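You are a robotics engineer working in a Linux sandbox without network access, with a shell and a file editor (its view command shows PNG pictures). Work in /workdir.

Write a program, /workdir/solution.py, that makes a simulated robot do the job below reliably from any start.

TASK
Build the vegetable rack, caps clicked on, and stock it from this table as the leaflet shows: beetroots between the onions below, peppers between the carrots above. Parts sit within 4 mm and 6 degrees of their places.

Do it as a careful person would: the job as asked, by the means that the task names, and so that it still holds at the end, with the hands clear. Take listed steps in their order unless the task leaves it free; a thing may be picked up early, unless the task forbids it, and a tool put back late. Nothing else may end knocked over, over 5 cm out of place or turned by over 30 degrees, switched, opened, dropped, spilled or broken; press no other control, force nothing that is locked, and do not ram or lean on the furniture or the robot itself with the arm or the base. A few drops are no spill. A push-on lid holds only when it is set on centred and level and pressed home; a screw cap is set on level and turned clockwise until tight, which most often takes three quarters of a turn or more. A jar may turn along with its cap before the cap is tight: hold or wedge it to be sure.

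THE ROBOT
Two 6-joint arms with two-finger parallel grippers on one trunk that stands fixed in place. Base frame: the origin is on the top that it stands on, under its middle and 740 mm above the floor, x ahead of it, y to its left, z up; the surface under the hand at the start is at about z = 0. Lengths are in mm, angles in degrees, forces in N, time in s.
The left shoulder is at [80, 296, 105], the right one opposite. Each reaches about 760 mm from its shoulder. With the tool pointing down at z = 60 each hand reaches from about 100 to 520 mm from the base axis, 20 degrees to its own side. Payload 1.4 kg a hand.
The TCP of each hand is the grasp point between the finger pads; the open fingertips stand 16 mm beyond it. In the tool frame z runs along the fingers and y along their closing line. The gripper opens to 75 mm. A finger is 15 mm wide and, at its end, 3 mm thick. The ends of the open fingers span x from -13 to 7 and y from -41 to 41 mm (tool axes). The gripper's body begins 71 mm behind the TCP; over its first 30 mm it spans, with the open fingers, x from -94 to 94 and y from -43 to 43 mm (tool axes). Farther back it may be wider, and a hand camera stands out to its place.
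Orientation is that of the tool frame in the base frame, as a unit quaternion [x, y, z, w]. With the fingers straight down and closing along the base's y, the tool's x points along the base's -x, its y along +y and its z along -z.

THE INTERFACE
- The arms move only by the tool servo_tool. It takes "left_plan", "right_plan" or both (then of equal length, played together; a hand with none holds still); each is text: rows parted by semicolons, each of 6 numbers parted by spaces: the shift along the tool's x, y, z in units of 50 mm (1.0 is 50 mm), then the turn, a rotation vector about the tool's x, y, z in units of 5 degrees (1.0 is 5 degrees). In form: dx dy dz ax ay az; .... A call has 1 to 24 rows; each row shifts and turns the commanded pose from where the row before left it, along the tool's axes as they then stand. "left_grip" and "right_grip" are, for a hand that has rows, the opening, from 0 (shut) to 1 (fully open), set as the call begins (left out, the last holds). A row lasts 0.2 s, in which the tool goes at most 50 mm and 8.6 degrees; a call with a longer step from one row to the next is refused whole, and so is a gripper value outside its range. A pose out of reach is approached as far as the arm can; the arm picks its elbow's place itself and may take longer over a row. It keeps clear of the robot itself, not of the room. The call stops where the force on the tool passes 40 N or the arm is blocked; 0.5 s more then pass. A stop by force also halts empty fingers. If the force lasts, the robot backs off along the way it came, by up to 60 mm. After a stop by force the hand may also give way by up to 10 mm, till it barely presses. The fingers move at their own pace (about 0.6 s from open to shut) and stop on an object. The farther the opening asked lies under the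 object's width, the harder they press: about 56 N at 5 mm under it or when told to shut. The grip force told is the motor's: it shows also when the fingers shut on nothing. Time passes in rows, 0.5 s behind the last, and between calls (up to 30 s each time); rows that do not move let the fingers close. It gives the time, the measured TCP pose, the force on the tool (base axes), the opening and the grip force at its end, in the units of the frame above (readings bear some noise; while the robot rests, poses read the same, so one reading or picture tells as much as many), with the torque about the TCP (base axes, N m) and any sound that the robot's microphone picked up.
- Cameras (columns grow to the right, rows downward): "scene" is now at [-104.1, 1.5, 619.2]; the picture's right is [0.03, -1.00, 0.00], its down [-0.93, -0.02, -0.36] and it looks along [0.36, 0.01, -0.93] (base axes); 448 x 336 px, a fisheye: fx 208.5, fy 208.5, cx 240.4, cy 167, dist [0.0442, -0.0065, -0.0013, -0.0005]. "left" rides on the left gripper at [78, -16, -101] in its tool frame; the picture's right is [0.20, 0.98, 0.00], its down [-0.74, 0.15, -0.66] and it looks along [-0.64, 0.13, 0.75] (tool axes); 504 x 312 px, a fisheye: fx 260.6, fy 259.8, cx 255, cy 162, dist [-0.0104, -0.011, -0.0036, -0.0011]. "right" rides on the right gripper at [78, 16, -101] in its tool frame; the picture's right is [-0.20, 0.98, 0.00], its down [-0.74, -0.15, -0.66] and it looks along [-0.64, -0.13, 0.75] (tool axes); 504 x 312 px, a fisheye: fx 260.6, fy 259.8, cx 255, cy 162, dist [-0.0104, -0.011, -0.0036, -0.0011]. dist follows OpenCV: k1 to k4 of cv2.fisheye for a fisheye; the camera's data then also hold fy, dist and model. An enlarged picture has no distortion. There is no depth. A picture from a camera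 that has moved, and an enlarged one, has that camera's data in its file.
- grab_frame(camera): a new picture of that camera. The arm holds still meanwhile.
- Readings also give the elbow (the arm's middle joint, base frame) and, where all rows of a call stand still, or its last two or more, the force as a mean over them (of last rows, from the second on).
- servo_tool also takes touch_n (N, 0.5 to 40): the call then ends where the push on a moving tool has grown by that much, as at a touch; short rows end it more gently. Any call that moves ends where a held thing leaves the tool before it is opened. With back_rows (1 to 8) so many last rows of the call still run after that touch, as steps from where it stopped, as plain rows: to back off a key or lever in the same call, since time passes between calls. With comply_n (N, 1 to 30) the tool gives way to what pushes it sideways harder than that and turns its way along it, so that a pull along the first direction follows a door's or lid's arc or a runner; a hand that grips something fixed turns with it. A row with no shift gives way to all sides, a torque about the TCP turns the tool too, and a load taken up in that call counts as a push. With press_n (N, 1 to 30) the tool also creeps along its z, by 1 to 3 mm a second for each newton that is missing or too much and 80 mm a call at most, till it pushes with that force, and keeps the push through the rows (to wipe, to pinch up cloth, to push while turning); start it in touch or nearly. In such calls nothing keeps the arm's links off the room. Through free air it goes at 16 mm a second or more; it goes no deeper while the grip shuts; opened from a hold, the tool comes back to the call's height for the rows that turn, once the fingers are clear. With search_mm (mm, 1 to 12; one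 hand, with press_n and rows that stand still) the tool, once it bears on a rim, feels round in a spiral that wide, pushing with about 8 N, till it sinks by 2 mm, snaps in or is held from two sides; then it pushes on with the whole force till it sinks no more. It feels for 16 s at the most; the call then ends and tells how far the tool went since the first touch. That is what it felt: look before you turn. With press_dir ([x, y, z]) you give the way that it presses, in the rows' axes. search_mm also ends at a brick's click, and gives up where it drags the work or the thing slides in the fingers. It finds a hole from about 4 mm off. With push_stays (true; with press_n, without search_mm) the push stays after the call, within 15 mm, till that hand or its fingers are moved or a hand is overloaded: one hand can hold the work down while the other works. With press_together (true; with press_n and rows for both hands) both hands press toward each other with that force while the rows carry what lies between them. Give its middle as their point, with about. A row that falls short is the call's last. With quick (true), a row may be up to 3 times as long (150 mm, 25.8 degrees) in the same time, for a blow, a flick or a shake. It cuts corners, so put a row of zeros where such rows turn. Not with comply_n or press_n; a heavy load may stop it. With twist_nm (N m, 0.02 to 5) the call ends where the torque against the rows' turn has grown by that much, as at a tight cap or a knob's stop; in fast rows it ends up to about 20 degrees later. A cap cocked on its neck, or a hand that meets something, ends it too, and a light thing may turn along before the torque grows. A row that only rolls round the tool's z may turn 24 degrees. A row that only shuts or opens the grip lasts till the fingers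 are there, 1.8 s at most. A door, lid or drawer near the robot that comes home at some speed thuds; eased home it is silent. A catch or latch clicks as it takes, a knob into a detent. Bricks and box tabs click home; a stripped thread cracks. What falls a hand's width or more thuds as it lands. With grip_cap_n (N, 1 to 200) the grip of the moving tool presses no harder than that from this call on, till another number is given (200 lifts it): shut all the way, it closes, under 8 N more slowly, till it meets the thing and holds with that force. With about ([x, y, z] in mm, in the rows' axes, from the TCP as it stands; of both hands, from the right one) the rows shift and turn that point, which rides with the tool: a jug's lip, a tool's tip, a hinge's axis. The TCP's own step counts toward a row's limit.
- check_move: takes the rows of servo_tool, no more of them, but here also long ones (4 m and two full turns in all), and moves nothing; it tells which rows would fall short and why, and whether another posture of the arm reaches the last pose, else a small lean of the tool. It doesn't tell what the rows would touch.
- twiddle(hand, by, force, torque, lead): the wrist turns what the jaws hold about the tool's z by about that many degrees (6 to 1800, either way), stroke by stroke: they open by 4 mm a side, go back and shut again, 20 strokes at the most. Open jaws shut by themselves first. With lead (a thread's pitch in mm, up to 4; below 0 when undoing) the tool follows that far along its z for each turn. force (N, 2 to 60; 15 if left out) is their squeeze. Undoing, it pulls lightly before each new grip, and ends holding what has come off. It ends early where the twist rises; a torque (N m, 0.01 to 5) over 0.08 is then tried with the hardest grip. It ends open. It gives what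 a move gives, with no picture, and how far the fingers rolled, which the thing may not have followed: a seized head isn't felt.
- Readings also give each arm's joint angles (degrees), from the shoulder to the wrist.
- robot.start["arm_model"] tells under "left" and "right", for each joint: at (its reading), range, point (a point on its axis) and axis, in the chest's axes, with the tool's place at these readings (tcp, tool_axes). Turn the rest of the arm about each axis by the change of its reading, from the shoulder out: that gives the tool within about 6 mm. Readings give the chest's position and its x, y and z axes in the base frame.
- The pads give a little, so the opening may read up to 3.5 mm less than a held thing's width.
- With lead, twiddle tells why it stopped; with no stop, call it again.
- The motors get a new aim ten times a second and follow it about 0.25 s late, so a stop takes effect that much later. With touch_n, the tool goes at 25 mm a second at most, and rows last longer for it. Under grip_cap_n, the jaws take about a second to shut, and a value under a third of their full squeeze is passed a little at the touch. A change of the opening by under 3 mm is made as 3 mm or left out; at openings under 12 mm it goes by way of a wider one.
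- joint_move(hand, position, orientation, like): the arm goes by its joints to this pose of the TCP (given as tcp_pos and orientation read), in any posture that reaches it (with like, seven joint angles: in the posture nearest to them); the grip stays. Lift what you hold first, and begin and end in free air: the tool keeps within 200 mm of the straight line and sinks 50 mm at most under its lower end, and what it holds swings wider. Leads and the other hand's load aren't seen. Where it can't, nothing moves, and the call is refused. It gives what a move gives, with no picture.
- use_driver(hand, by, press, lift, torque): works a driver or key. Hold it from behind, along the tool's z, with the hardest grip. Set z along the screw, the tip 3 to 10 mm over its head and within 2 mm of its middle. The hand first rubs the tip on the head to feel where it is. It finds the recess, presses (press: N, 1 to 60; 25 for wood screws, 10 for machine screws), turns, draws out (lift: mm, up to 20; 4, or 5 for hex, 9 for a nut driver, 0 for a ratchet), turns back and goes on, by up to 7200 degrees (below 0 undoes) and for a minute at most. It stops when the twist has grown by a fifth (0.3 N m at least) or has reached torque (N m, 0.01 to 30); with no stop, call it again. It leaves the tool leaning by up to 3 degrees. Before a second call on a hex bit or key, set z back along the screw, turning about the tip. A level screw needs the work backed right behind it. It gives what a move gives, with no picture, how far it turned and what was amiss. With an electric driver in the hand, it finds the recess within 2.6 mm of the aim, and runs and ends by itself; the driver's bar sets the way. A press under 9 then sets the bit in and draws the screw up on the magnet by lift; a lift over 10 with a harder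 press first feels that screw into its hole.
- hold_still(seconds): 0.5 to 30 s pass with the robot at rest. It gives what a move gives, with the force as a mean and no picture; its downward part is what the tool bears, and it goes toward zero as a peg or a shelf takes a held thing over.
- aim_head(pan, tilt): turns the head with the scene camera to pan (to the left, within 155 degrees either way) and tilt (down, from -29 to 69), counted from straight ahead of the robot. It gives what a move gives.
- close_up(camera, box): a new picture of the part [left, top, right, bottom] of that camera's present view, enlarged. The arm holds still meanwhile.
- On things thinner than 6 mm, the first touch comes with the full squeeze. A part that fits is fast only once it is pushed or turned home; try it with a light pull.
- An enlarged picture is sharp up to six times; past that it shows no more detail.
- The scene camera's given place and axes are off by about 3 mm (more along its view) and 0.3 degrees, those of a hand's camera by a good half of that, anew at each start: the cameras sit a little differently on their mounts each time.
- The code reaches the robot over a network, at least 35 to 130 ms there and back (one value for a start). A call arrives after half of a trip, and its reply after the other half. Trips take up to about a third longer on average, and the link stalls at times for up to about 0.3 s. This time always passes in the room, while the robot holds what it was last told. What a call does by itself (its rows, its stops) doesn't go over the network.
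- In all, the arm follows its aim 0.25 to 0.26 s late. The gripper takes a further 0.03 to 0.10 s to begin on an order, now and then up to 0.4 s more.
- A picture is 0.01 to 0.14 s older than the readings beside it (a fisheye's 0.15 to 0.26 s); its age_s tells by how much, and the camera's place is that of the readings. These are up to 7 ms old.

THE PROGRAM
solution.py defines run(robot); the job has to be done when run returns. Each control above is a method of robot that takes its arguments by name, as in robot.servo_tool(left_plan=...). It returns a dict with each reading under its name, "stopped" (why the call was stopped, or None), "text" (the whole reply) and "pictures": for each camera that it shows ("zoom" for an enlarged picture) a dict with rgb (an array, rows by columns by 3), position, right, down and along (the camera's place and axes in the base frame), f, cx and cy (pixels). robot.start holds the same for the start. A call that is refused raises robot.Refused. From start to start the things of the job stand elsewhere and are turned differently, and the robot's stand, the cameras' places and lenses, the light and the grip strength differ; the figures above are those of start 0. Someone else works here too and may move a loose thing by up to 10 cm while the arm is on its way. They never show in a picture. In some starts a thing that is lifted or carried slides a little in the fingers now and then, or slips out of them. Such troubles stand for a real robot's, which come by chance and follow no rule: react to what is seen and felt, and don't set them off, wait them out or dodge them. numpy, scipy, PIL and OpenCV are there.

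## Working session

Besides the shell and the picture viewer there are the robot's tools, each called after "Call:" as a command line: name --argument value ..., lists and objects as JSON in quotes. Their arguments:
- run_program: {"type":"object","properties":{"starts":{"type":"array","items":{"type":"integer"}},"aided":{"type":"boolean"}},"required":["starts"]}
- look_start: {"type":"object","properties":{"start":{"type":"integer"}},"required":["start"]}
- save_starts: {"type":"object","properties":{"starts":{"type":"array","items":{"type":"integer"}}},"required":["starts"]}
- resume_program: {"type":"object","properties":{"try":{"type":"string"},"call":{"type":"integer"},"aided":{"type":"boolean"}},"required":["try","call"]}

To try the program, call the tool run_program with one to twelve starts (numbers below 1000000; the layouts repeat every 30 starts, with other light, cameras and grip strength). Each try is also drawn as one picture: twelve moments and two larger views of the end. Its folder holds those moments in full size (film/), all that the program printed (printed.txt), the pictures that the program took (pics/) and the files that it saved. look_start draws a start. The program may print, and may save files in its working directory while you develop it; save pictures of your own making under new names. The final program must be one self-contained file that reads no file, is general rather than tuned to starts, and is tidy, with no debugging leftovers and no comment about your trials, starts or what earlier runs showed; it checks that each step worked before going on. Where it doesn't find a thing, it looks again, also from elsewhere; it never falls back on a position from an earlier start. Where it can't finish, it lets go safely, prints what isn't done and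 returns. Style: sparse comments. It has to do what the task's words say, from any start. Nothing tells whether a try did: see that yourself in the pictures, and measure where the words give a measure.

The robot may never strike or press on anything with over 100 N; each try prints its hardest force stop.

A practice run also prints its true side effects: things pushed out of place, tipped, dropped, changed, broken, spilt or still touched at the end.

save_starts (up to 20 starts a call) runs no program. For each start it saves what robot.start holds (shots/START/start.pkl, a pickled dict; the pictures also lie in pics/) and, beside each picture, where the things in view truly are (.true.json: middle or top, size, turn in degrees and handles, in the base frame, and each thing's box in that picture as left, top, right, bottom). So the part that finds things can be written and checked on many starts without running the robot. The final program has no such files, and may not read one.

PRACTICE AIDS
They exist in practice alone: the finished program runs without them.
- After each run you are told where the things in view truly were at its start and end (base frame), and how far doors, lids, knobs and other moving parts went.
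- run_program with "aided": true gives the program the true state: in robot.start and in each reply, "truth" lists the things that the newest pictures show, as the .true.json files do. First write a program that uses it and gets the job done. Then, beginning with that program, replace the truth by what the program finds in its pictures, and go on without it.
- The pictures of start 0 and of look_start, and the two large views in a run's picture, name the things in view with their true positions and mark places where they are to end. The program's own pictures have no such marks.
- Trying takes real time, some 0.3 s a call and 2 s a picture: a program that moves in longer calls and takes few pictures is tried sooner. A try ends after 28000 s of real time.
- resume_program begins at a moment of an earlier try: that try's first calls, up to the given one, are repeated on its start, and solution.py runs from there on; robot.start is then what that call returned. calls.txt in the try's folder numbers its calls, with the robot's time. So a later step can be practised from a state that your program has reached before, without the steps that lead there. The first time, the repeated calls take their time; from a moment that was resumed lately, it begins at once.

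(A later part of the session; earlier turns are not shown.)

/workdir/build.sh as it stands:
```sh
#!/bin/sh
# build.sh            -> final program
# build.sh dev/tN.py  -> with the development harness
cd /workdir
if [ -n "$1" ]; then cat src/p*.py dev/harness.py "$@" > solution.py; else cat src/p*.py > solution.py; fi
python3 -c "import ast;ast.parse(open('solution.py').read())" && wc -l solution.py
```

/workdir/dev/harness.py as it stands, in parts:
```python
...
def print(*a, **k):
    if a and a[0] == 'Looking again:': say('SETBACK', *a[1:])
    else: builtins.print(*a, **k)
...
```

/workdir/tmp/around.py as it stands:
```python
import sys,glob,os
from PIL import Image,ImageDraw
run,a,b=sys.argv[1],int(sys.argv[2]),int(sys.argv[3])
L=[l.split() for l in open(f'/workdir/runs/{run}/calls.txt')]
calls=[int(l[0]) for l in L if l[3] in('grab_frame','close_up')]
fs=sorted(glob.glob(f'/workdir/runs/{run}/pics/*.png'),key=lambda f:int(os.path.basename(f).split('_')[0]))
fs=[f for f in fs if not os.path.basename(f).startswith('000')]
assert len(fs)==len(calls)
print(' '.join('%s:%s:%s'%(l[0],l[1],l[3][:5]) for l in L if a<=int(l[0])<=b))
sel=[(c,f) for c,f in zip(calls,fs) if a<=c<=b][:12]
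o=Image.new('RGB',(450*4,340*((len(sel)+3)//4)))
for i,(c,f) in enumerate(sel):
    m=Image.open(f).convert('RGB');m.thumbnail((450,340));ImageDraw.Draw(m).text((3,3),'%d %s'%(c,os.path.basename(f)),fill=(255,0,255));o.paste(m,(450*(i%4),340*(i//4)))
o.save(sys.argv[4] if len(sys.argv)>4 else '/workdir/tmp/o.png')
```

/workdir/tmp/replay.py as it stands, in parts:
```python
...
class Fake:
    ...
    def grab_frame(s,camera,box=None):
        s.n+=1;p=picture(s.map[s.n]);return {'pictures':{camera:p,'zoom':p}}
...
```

```bash
cd /workdir && cat > tmp/seq.py <<'E'
import sys,itertools
# compact call sequence: s servo, g grab, z zoom, J joint, H head
for run in sys.argv[1:]:
    L=[l.split() for l in open(f'runs/{run}/calls.txt') if l[0].isdigit()]
    out=[]
    for k,g in itertools.groupby(L,key=lambda l:l[3]):
        g=list(g);c={'servo_tool':'s','grab_frame':'g','close_up':'z','joint_move':'J','aim_head':'H'}.get(k,k)
        out.append(('[%s@%s]'%(g[0][0],g[0][1]) if c=='z' and len(g)>5 else '')+c+(str(len(g)) if len(g)>1 else ''))
    print(run,' '.join(out),'\n')
E
python3 tmp/seq.py 036_start230 036_start227 036_start233 036_start235; sed -n 805,822p solution.py; sed -n 1734,1752p solution.py; grep -n "def fits_between" -A8 solution.py
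```

```text
036_start230 s J s2 J s H g [9@19.2]z13 s2 z g s2 z g s3 z g s3 z g s3 z g s z g s5 z g s z g s2 z g s2 z g s2 z g s2 z g s4 g s9 z g2 z s8 g s4 g s9 z g2 z s6 g s4 g s7 z g2 z s6 g s2 g s8 z g2 z s6 g s2 g [174@333.2]z17 s2 g s6 z g2 z s6 g s2 g [214@378.3]z16 s2 g s7 z g2 z s9 g s2 g s11 z g2 z s7 g s2 g [283@480.6]z18 s2 g s8 g z s11 g s2 g [329@550.4]z19 s4 g s13 z g2 z s5 g z s8 z s3 g s7 z g2 z s5 g z s7 z s7 g s8 z g2 z s3 g z s8 z s6 g s8 z g2 z s2 g z s12 z s2 g [489@784.2]z20 s2 g s16 z g2 z s8 g z s3 z s2 g [549@853.6]z11 s2 z s13 z g2 z s5 g z s9 z s4 z s9 g [612@946.5]z11 s2 g s4 g s2 z s7 z g2 z s2 g z s9 z s4 z s10 z g2 z s5 g z s8 z s4 z s13 z g2 z s3 g z s9 z s2 g [734@1146.0]z9 s2 g s11 z g2 z s10 g s2 g [775@1212.4]z9 s2 g s6 z g2 z s8 g s4 g s10 z g2 z s7 g s2 g [836@1305.8]z12 s2 g s7 z g2 z s8 g s3 g s8 z g2 z s10 g z s2 g [902@1403.3]z12 s2 g s8 z g2 z s10 g s2 g [943@1450.6]z12 

036_start227 s J s2 J s H g [9@19.3]z13 s2 z g s2 z g s3 z g s2 z g s2 z g s2 z g s4 z g s z g s2 z g s2 z g s2 z g s2 z g s2 g s10 z g2 z s6 g s3 g s8 z g2 z s11 g s2 g s8 z g2 z s9 g s3 g s9 z g2 z s10 g s2 g [180@334.2]z15 s2 g s6 z g2 z s7 g s2 g [219@384.6]z15 s2 g s8 z g2 z s8 g s2 g [261@433.1]z15 s2 g s6 z g2 z s8 g s2 g [301@482.3]z15 s2 g s7 z g2 z s7 g s2 g [341@530.6]z15 s2 g s11 z g2 z s11 g s4 g s9 z g2 z s11 g s2 g [419@650.7]z15 s2 g s6 z g2 z s6 g s3 g [458@699.9]z16 s2 g s8 z g2 z s11 g s2 g [504@752.7]z15 s2 g s11 g z s11 g s2 g [550@823.0]z16 s2 g s8 z g2 z s4 g z s4 J s2 g [595@884.8]z17 s2 z g2 z s5 g z s12 z s3 g z s14 z g2 z s4 g z s7 z s5 g s9 z g2 z s3 g z s11 z s7 g s9 z g2 z s5 g z s12 z s4 g [757@1107.4]z17 s2 g s16 z g2 z s4 g z s3 g z s3 z s2 g [815@1177.4]z7 s2 z s11 z g2 z s5 g z s10 z s4 z s9 z g2 z s5 g z s g z s9 z s4 z s11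 z g2 z s5 g z s5 g z s9 z s4 z s12 z g2 z s5 g z s15 z s2 g [987@1442.6]z8 s2 g s11 z g2 z s9 g s2 g [1026@1507.7]z9 s2 z g s12 g s13 z g2 z s10 g s2 g [1083@1602.1]z10 s2 g s6 z g2 z s9 g s2 g [1119@1650.2]z9 s2 g s7 z g2 z s10 g s3 g s9 z g2 z s9 g s2 g [1183@1756.8]z10 

036_start233 s J s2 J s H g [9@19.5]z12 s2 z g s z g s2 z g s2 z g s2 z g s2 z g s4 z g s z g s2 z g s2 z g s z g s2 z g s2 g [71@119.0]z10 s2 z g s3 g s11 z g2 z s11 g s2 g s12 z g2 z s10 g s3 g s10 z g2 z s11 g s2 g s9 z g2 z s8 g s2 g [204@358.6]z13 s2 g s8 z g2 z s6 g s2 g [242@404.8]z13 s2 g s8 z g2 z s7 g s2 g [281@452.9]z13 s2 g s10 z g2 z s9 g s2 g s12 z g2 z s8 g s2 g [352@558.1]z16 s2 g s6 z g2 z s6 g s2 g [391@602.1]z16 s3 g s8 z g2 z s5 g z s5 g z s7 z s6 g s9 z g2 z s4 g z s g z s8 z s5 g s9 z g2 z s5 g z s4 g z s12 z s6 g s10 z g2 z s4 g z s g z s3 g z s11 z s2 g [578@863.3]z19 s2 g s16 z g2 z s5 g z s3 g z s3 z s2 g [639@932.3]z7 s2 z s9 z g2 z s g z s14 z s4 z s8 z g2 z s5 g z s14 z s4 z s12 z g2 z s4 g z s2 g z s12 z s5 z s12 z g2 z s2 g z s13 z s2 g [806@1189.2]z8 s3 g s11 z g2 z s10 g s2 g [847@1249.6]z10 s2 g s6 z g2 z s11 g s4 g s12 z g2 z s8 g s3 g [916@1361.0]z11 s2 g s7 z g2 z s8 g s2 g [953@1406.8]z11 s2 g s9 z g2 z s9 g s2 g s12 z g2 z s8 g s2 g [1021@1510.5]z10 s2 g s7 z g2 z s11 g s2 g [1060@1557.0]z10 s2 g s6 z g2 z s7 g s2 g [1094@1600.0]z10 

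036_start235 s J s2 J s H g [9@19.7]z10 s2 z g s2 z g s2 z g s2 z g s2 g [38@64.9]z8 s3 z g s2 z g s2 z g s5 z g s z g s2 z g s2 z g s z g s2 z g s2 g s8 z g2 z s6 g s2 g s8 z g2 z s7 g s2 g s7 z g2 z s6 g s4 g s7 z g2 z s9 g s2 g [179@321.7]z12 s2 g s6 z g2 z s6 g s2 g [214@366.8]z12 s2 g s6 z g2 z s6 g s2 g [249@410.3]z12 s2 g s7 z g2 z s8 g s2 g s7 z g2 z s8 g s2 g [310@499.6]z15 s2 g s8 g z s11 g s2 g [353@566.5]z16 s2 g s9 z g2 z s5 g z s9 z s7 g s10 z g2 z s5 g z s2 z g2 z s5 g z s12 z s6 g s8 z g2 z s5 g z s9 z s5 g s7 z g2 z s2 g z s2 g z s7 z s3 g [530@824.3]z17 s2 g s13 z g2 z s2 g z s5 g z s3 z s2 g [585@890.1]z8 s2 z s7 z g2 z s4 g z s13 z s4 z s9 z g2 z s2 g z s8 z s4 z s12 z g2 z s5 g z s13 z s4 z s10 z g2 z s12 z s2 g [735@1132.4]z7 s7 g s14 z g2 z s7 g s4 g s g s14 z g2 z s11 g s2 g [816@1264.2]z10 s2 g s9 z g2 z s7 g s2 g [853@1313.2]z10 s2 g s10 z g2 z s8 g s3 g s12 z g2 z s8 g s2 g [921@1417.4]z8 s2 g s6 z g2 z s7 g s2 g [953@1459.1]z8 

            return self.raw_for(self.angles_for(stepped(start, share * step))) + before + share * (after - before)

        self.follow(path, pace)

    def settle(self, pose, point=(0, 0, 0), within=1.0, tries=5):
        """Creeps up on a pose in free air, learning the lags, until a point of the tool is close enough."""
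        goal = self.raw_for(self.angles_for(pose))
        for attempt in range(tries):
            miss = apply(pose, [point])[0] - apply(self.pose, [point])[0]
            if norm(miss * (1, 1, 0.4)) < within:
                break
            if attempt and norm(miss) > 12:
                self.adrift = True
                raise Setback("the hand is held up")
            sense = np.sign(goal - self.raw) * (np.abs(goal - self.raw) > 0.09)
            self.swing_raw(goal + self.lead() + self.lag(sense), 5)
            gains = np.where(sense == [[-1], [1]], 0.8, 0.25) * np.abs(sense)
            self.lags = np.clip(self.lags + gains * np.clip(goal - self.raw, -0.5, 0.5), -1.6, 1.6)
    # Looking with the hands

    def sight(self, arm, basket):
        """Looks at a basket from the head and from the hand, to learn where the arm truly is."""
        watched = self.table.watch(basket)
        shot, shape, matched = self.table.view_of(arm.look(), basket), SHAPES[basket.kind], 0
        if shot.seen_share(shape, basket.pose) > 0.2 and watched is not False:
            cover = carried(shot.doubt, shot.pose, basket.pose)
            shot.doubt = np.zeros((6, 6))
            start, _, _ = shot.locate(shape, basket.pose, cover)
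            pose, cover, matched = shot.fit(shape, start, np.diag([30, 30, 30, 9, 9, 9.0]) ** 2, reaches=(3, 2, 2))
        if matched > 0.5:
            camera = basket.pose @ inv(pose) @ shot.pose
            arm.learn(arm.raw, camera, carried(cover + np.diag([0.3, 0.3, 0.1, 0.03, 0.03, 0.1]) ** 2, pose, camera))
        elif watched is False:
            raise Setback(f"the {basket.kind} basket is not where it was")

    def viewpoints(self, arm, target, count):
        """Joint angles from which the hand's camera looks toward a point, with room to spare."""
1195:def fits_between(kind, opening):
1196-    width = HANDLING[kind].width
1197-    return max(0.8 * width - 3, 1.2) < opening < 1.2 * width + 3
1198-
1199-
1200-class Visit:
1201-    """The hand at a thing: the thing's pose, the tool's pose on it, and where the empty hand waits."""
1202-
1203-    def __init__(self, pose, tool, hover, cost):
```

```bash
cd /workdir && python3 tmp/around.py 036_start230 585 640 tmp/o1.png >/dev/null; python3 tmp/around.py 036_start227 572 597 tmp/o2.png >/dev/null; python3 tmp/around.py 036_start233 58 72 tmp/o3.png > /dev/null;  python3 tmp/around.py 036_start235 24 40 tmp/o4.png >/dev/null; python3 - <<'E'
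from PIL import Image
for n in '1234':
    im=Image.open(f'/workdir/tmp/o{n}.png');print(im.size)
E
```

```text
(1800, 1020)
(1800, 1020)
(1800, 1020)
(1800, 1020)
```

View /workdir/tmp/o1.png

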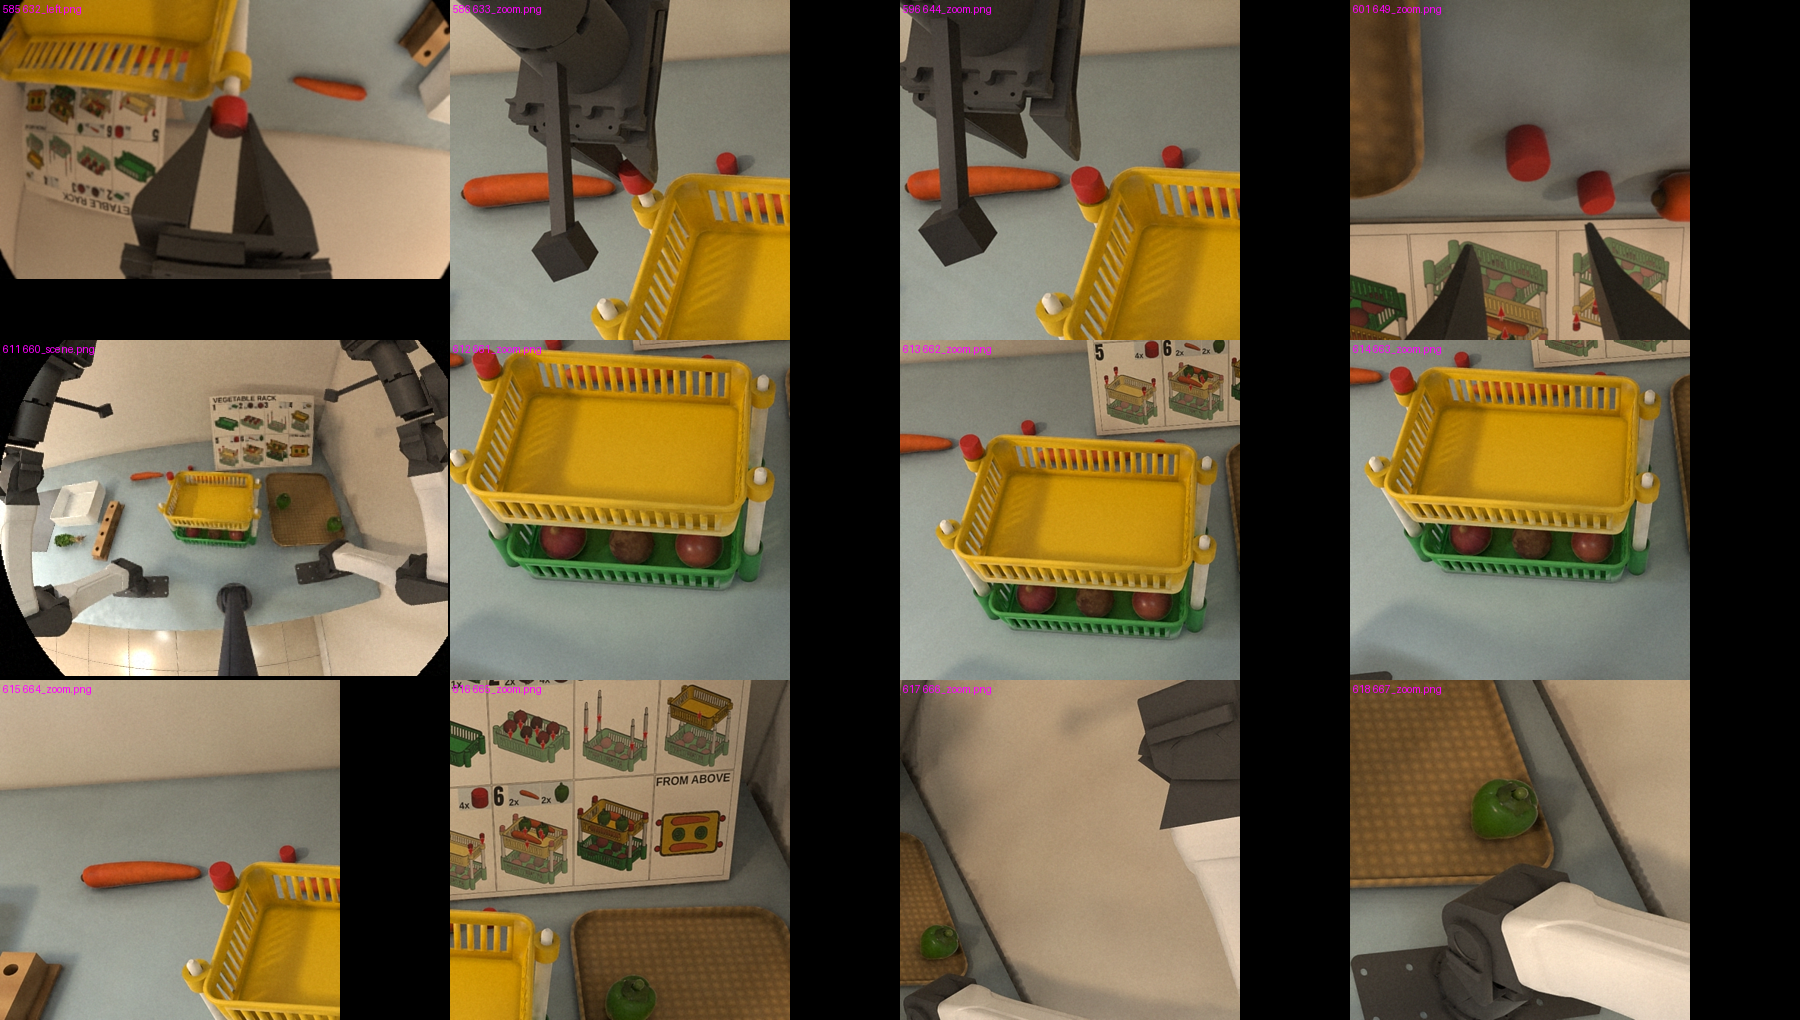

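View /workdir/tmp/o2.png

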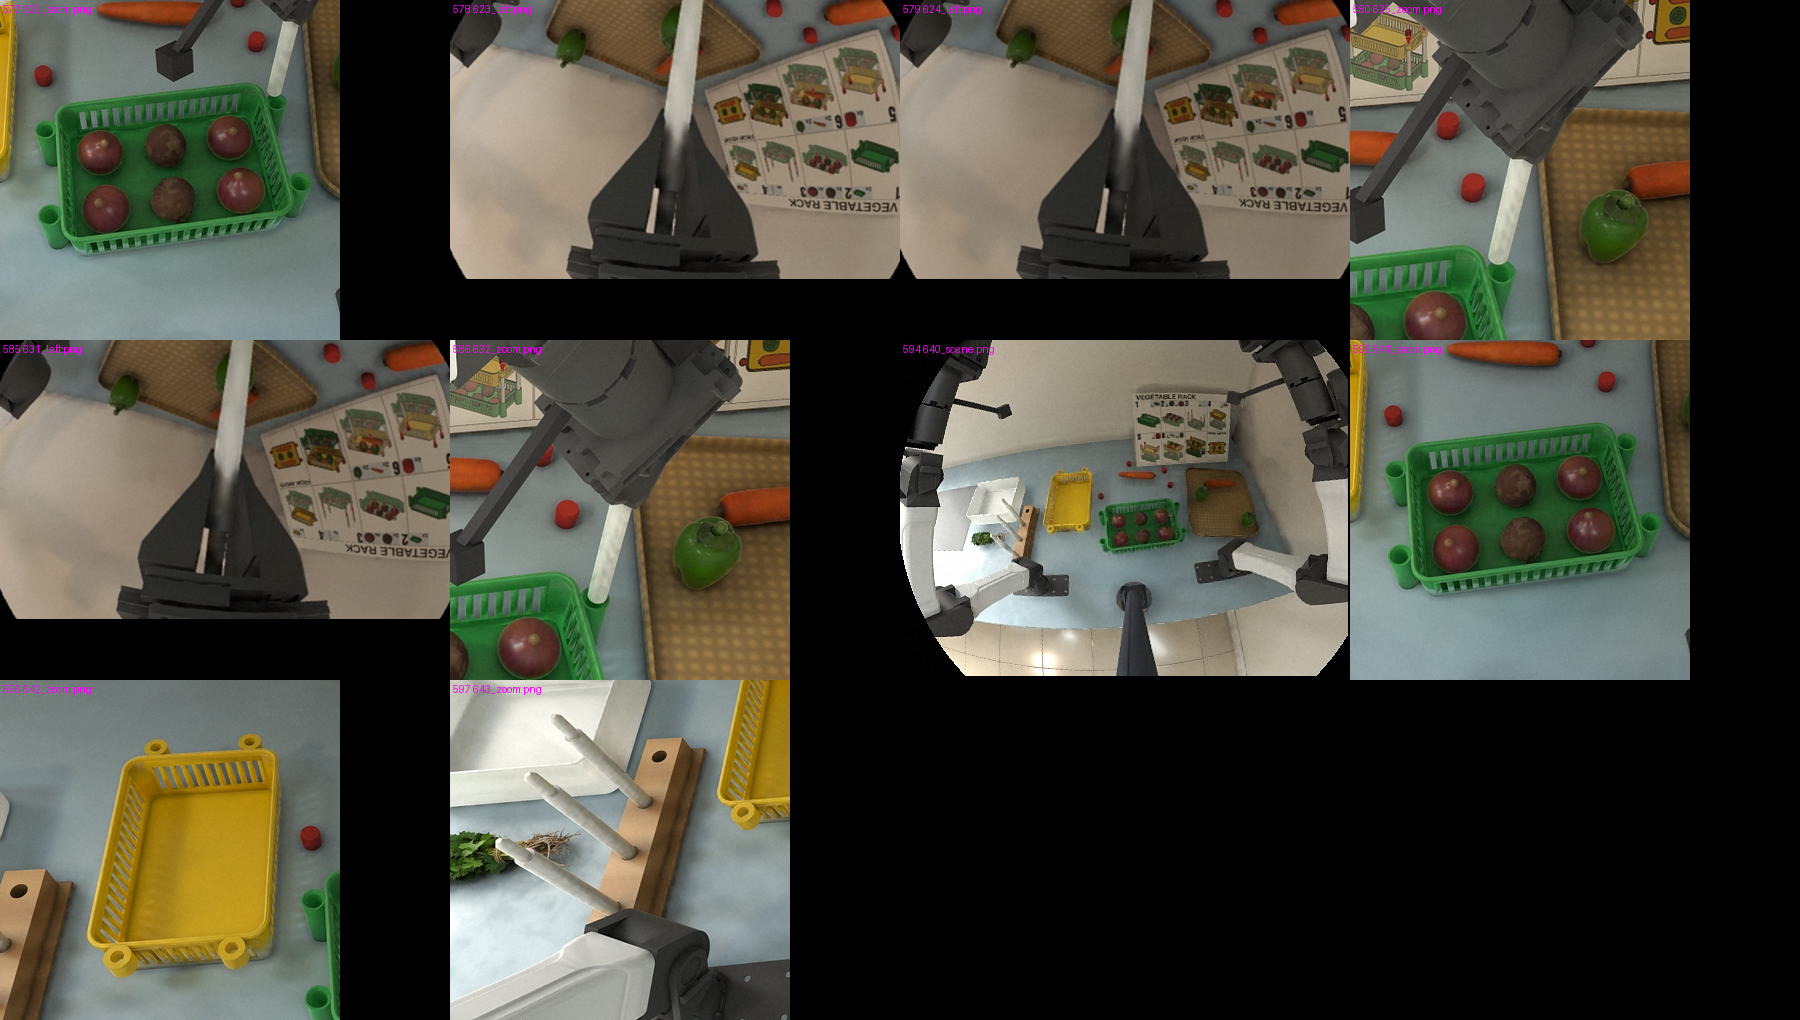

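View /workdir/tmp/o3.png

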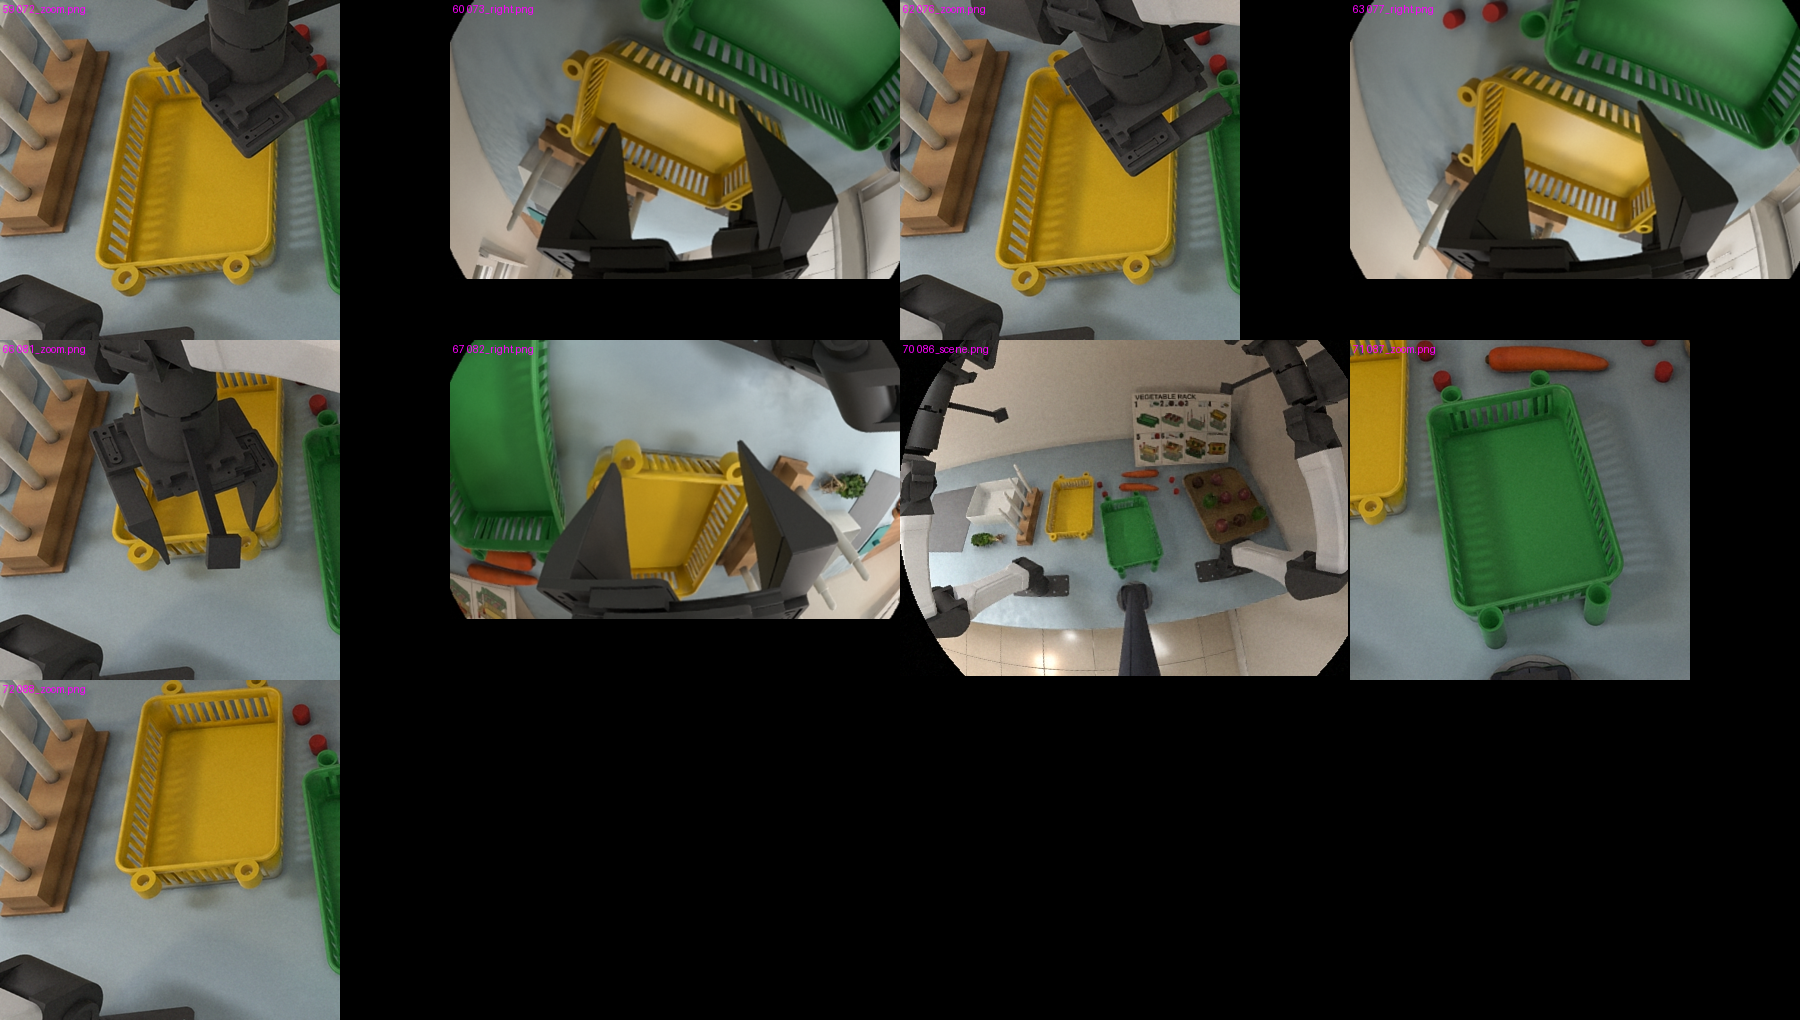

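View /workdir/tmp/o4.png

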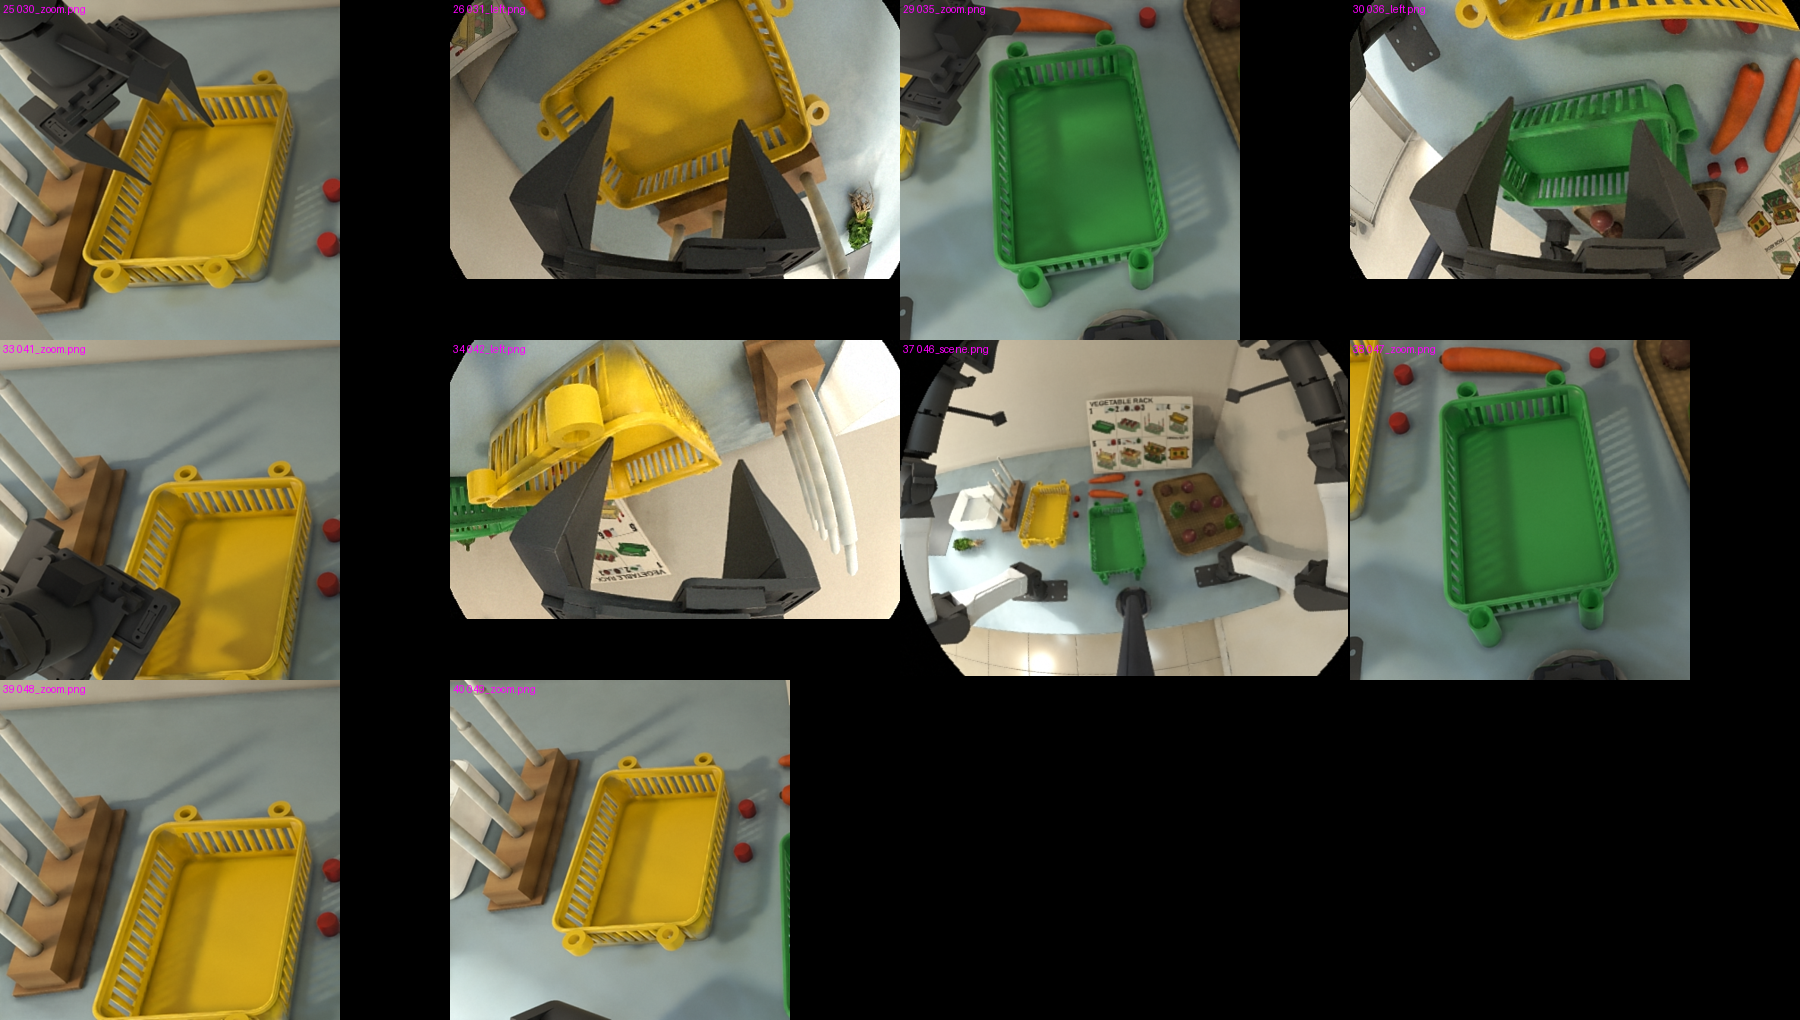

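```bash
cd /workdir && cat > dev/probe2.py <<'E'
def run(robot):
    print(robot.start['text'][:1300])
    r=robot.grab_frame(camera='scene');robot.grab_frame(camera='right');robot.grab_frame(camera='left')
    for t in r.get('truth',[]):
        if 'cap' in t['name']: print(t)
    for c in ('left','right'):
        r=robot.close_up(camera=c,box=[160,60,350,250])
        for t in r.get('truth',[]):
            if 'cap' in t['name']: print(c,t)
E
cp dev/probe2.py solution.py; sed -n 584,594p runs/036_start227/calls.txt
```

```text
584 868.1 s servo_tool
585 868.2 s grab_frame
586 868.5 s close_up
587 869.8 s servo_tool
588 871.4 s servo_tool
589 873.8 s servo_tool
590 875.0 s servo_tool
591 875.8 s joint_move
592 881.0 s servo_tool
593 884.6 s servo_tool
594 884.7 s grab_frame
```

Call:
resume_program --try "036_start230" --call 606 --aided true

```text
start 230: the program ran to its end; ended at 936 s after 5 calls; force stops 0; side effects: none; picture: runs/037_start230/film.png
truly, at the start (base frame, mm): green basket middle [259.0, 39.0, 31.0], turned -100.0 degrees; yellow basket middle [350.0, 299.0, 31.0], turned -1.0 degrees; rack post middle [184.0, 469.0, 101.0], turned -97.0 degrees; rack post middle [244.0, 461.0, 101.0], turned -97.0 degrees; rack post middle [303.0, 454.0, 101.0], turned -97.0 degrees; rack post middle [363.0, 446.0, 101.0], turned -97.0 degrees; red onion middle [214.0, -201.0, 29.0], turned -93.0 degrees; red onion middle [314.0, -280.0, 29.0], turned 67.0 degrees; red onion middle [303.0, -364.0, 29.0], turned 107.0 degrees; red onion middle [402.0, -293.0, 29.0], turned -173.0 degrees; beetroot middle [210.0, -279.0, 27.0], turned -54.0 degrees; beetroot middle [415.0, -209.0, 27.0], turned 146.0 degrees; green pepper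 middle [203.0, -365.0, 42.0], turned -14.0 degrees; green pepper middle [316.0, -203.0, 42.0], turned 26.0 degrees; carrot middle [403.0, 34.0, 14.0], turned -96.0 degrees; carrot middle [479.0, 50.0, 14.0], turned 87.0 degrees
truly, at the end (base frame, mm): green basket middle [259.0, 39.0, 31.0], turned -100.0 degrees; yellow basket middle [259.0, 39.0, 157.0], turned -100.0 degrees; rack post middle [286.0, -95.0, 107.0], turned 140.0 degrees; rack post middle [188.0, -77.0, 107.0], turned 170.0 degrees; rack post middle [231.0, 172.0, 107.0], turned -160.0 degrees; red onion middle [238.0, 116.0, 29.0], turned 159.0 degrees; red onion middle [213.0, -28.0, 29.0], turned -32.0 degrees; beetroot middle [224.0, 44.0, 27.0], turned -44.0 degrees; green pepper middle [316.0, -203.0, 42.0], turned 26.0 degrees; carrot middle [523.0, 330.0, 14.0], turned -90.0 degrees; carrot middle [479.0, 50.0, 14.0], turned 87.0 degrees; post cap middle [407.0, -36.0, 9.0], turned -92.0 degrees; post cap middle [330.0, 155.0, 200.0], turned -60.0 degrees; post cap middle [480.0, -64.0, 9.0], turned -50.0 degrees; post cap middle [542.0, 138.0, 9.0], turned -58.0 degrees; vegetable rack leaflet middle [616.0, -178.0, 133.0], turned -90.0 degrees
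clock: 935.6
left_tcp_pos: [281.4, 210.0, 620.8]
left_orientation: [0.076, 0.427, -0.19, 0.881]
left_ft_force: [0.9, 1.2, 2.4]
left_mean force: [0.99, 1.0, 1.68]
left_moment: [0.02, 0.05, -0.02]
left_opening: 32.3
left_grasp_force: 0.1
left_joint angles: [20.8, -37.6, 0.0, 92.1, -3.1, 88.9, 2.9]
left_elbow: [-72.0, 349.9, 314.1]
right_tcp_pos: [442.8, -109.3, 21.5]
right_orientation: [-0.171, 0.95, 0.057, 0.255]
right_ft_force: [-0.1, -0.4, -0.2]
right_mean force: [-0.71, -0.38, -0.26]
right_moment: [-0.02, -0.04, -0.01]
right_opening: 12.2
right_grasp_force: 0.2
right_joint angles: [26.7, 20.6, 0.0, 106.8, 22.3, 91.9, 5.7]
right_elbow: [160.9, -249.0, 352.0]
right joints allow a turn about the tool's z of: [110.0, -130.0]
chest position: [0.1, 0.0, 105.1]
chest axes: [[1.0, 0.0, 0.0], [0.0, 1.0, 0.0], [0.0, 0.0, 1.0]]
head pan, tilt: [-5.9, 56.1]
left {'name': 'post cap', 'centre': [407.0, -36.0, 9.0], 'size': [23.0, 23.0, 18.0], 'yaw': -92.0, 'tilt': 0, 'foot_top_z': [0.0, 18.0]}
left {'name': 'post cap', 'centre': [330.0, 155.0, 200.0], 'size': [23.0, 23.0, 18.0], 'yaw': -60.0, 'tilt': 0, 'foot_top_z': [190.0, 209.0]}
left {'name': 'post cap', 'centre': [480.0, -64.0, 9.0], 'size': [23.0, 23.0, 18.0], 'yaw': -50.0, 'tilt': 0, 'foot_top_z': [0.0, 18.0]}
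left {'name': 'post cap', 'centre': [542.0, 138.0, 9.0], 'size': [23.0, 23.0, 18.0], 'yaw': -58.0, 'tilt': 0, 'foot_top_z': [0.0, 18.0]}
right {'name': 'post cap', 'centre': [407.0, -36.0, 9.0], 'size': [23.0, 23.0, 18.0], 'yaw': -92.0, 'tilt': 0, 'foot_top_z': [0.0, 18.0]}
right {'name': 'post cap', 'centre': [330.0, 155.0, 200.0], 'size': [23.0, 23.0, 18.0], 'yaw': -60.0, 'tilt': 0, 'foot_top_z': [190.0, 209.0]}
right {'name': 'post cap', 'centre': [480.0, -64.0, 9.0], 'size': [23.0, 23.0, 18.0], 'yaw': -50.0, 'tilt': 0, 'foot_top_z': [0.0, 18.0]}
right {'name': 'post cap', 'centre': [542.0, 138.0, 9.0], 'size': [23.0, 23.0, 18.0], 'yaw': -58.0, 'tilt': 0, 'foot_top_z': [0.0, 18.0]}
```

Call:
resume_program --try "036_start227" --call 590 --aided true

```text
start 227: the program ran to its end; ended at 875 s after 5 calls; force stops 0; side effects: vr post3 is still touched; picture: runs/038_start227/film.png
truly, at the start (base frame, mm): green basket middle [231.0, -46.0, 31.0], turned -88.0 degrees; yellow basket middle [359.0, 203.0, 31.0], turned -1.0 degrees; rack post middle [151.0, 378.0, 101.0], turned -92.0 degrees; rack post middle [211.0, 376.0, 101.0], turned -92.0 degrees; rack post middle [271.0, 374.0, 101.0], turned -92.0 degrees; rack post middle [331.0, 372.0, 101.0], turned -92.0 degrees; red onion middle [241.0, -272.0, 29.0], turned -98.0 degrees; red onion middle [333.0, -359.0, 29.0], turned 62.0 degrees; red onion middle [315.0, -442.0, 29.0], turned 102.0 degrees; red onion middle [420.0, -379.0, 29.0], turned -178.0 degrees; beetroot middle [230.0, -349.0, 27.0], turned -59.0 degrees; beetroot middle [440.0, -296.0, 27.0], turned 141.0 degrees; green pepper middle [215.0, -434.0, 42.0], turned -19.0 degrees; green pepper middle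 [341.0, -282.0, 42.0], turned 21.0 degrees; carrot middle [396.0, -66.0, 14.0], turned -86.0 degrees; carrot middle [479.0, -50.0, 14.0], turned 78.0 degrees
truly, at the end (base frame, mm): green basket middle [231.0, -46.0, 31.0], turned -88.0 degrees; yellow basket middle [359.0, 203.0, 31.0], turned -1.0 degrees; rack post middle [151.0, 378.0, 101.0], turned -92.0 degrees; rack post middle [211.0, 376.0, 101.0], turned -92.0 degrees; rack post middle [271.0, 374.0, 101.0], turned -92.0 degrees; rack post middle [284.0, -168.0, 181.0], turned 123.0 degrees; red onion middle [202.0, -120.0, 29.0], turned 53.0 degrees; red onion middle [193.0, 25.0, 29.0], turned 135.0 degrees; red onion middle [267.0, -119.0, 29.0], turned -164.0 degrees; red onion middle [262.0, 27.0, 29.0], turned -106.0 degrees; beetroot middle [264.0, -46.0, 27.0], turned 76.0 degrees; beetroot middle [199.0, -47.0, 27.0], turned -134.0 degrees; green pepper middle [215.0, -434.0, 42.0], turned -19.0 degrees; green pepper middle [341.0, -282.0, 42.0], turned 21.0 degrees; carrot middle [400.0, -391.0, 18.0], turned -90.0 degrees; carrot middle [479.0, -50.0, 14.0], turned 78.0 degrees
clock: 875.0
left_tcp_pos: [283.0, -170.5, 224.2]
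left_orientation: [0.511, 0.778, -0.206, 0.302]
left_ft_force: [-4.9, 5.6, -3.6]
left_moment: [-0.06, -0.07, -0.02]
left_opening: 13.4
left_grasp_force: 59.0
left_joint angles: [64.0, 31.6, 0.0, 48.7, 56.8, 87.6, -1.6]
left_elbow: [129.1, 157.9, 330.1]
right_tcp_pos: [283.3, -207.1, 607.3]
right_orientation: [-0.113, 0.442, 0.157, 0.876]
right_ft_force: [0.3, -1.2, -0.4]
right_moment: [-0.03, 0.04, 0.05]
right_opening: 38.6
right_grasp_force: 0.0
right_joint angles: [21.4, -38.4, 0.0, 93.0, -0.4, 87.5, -2.4]
right_elbow: [-74.0, -351.9, 311.9]
left joints allow a turn about the tool's z of: [120.0, -120.0]
chest position: [-0.0, -0.2, 105.0]
chest axes: [[1.0, 0.0, 0.0], [0.0, 1.0, 0.0], [0.0, 0.0, 1.0]]
head pan, tilt: [-6.0, 56.0]
```

```bash
cd /workdir && ./build.sh && md5sum solution.py
```

```text
2227 solution.py
6bcfea44f182bd049bfb063d5540c0f6  solution.py
```

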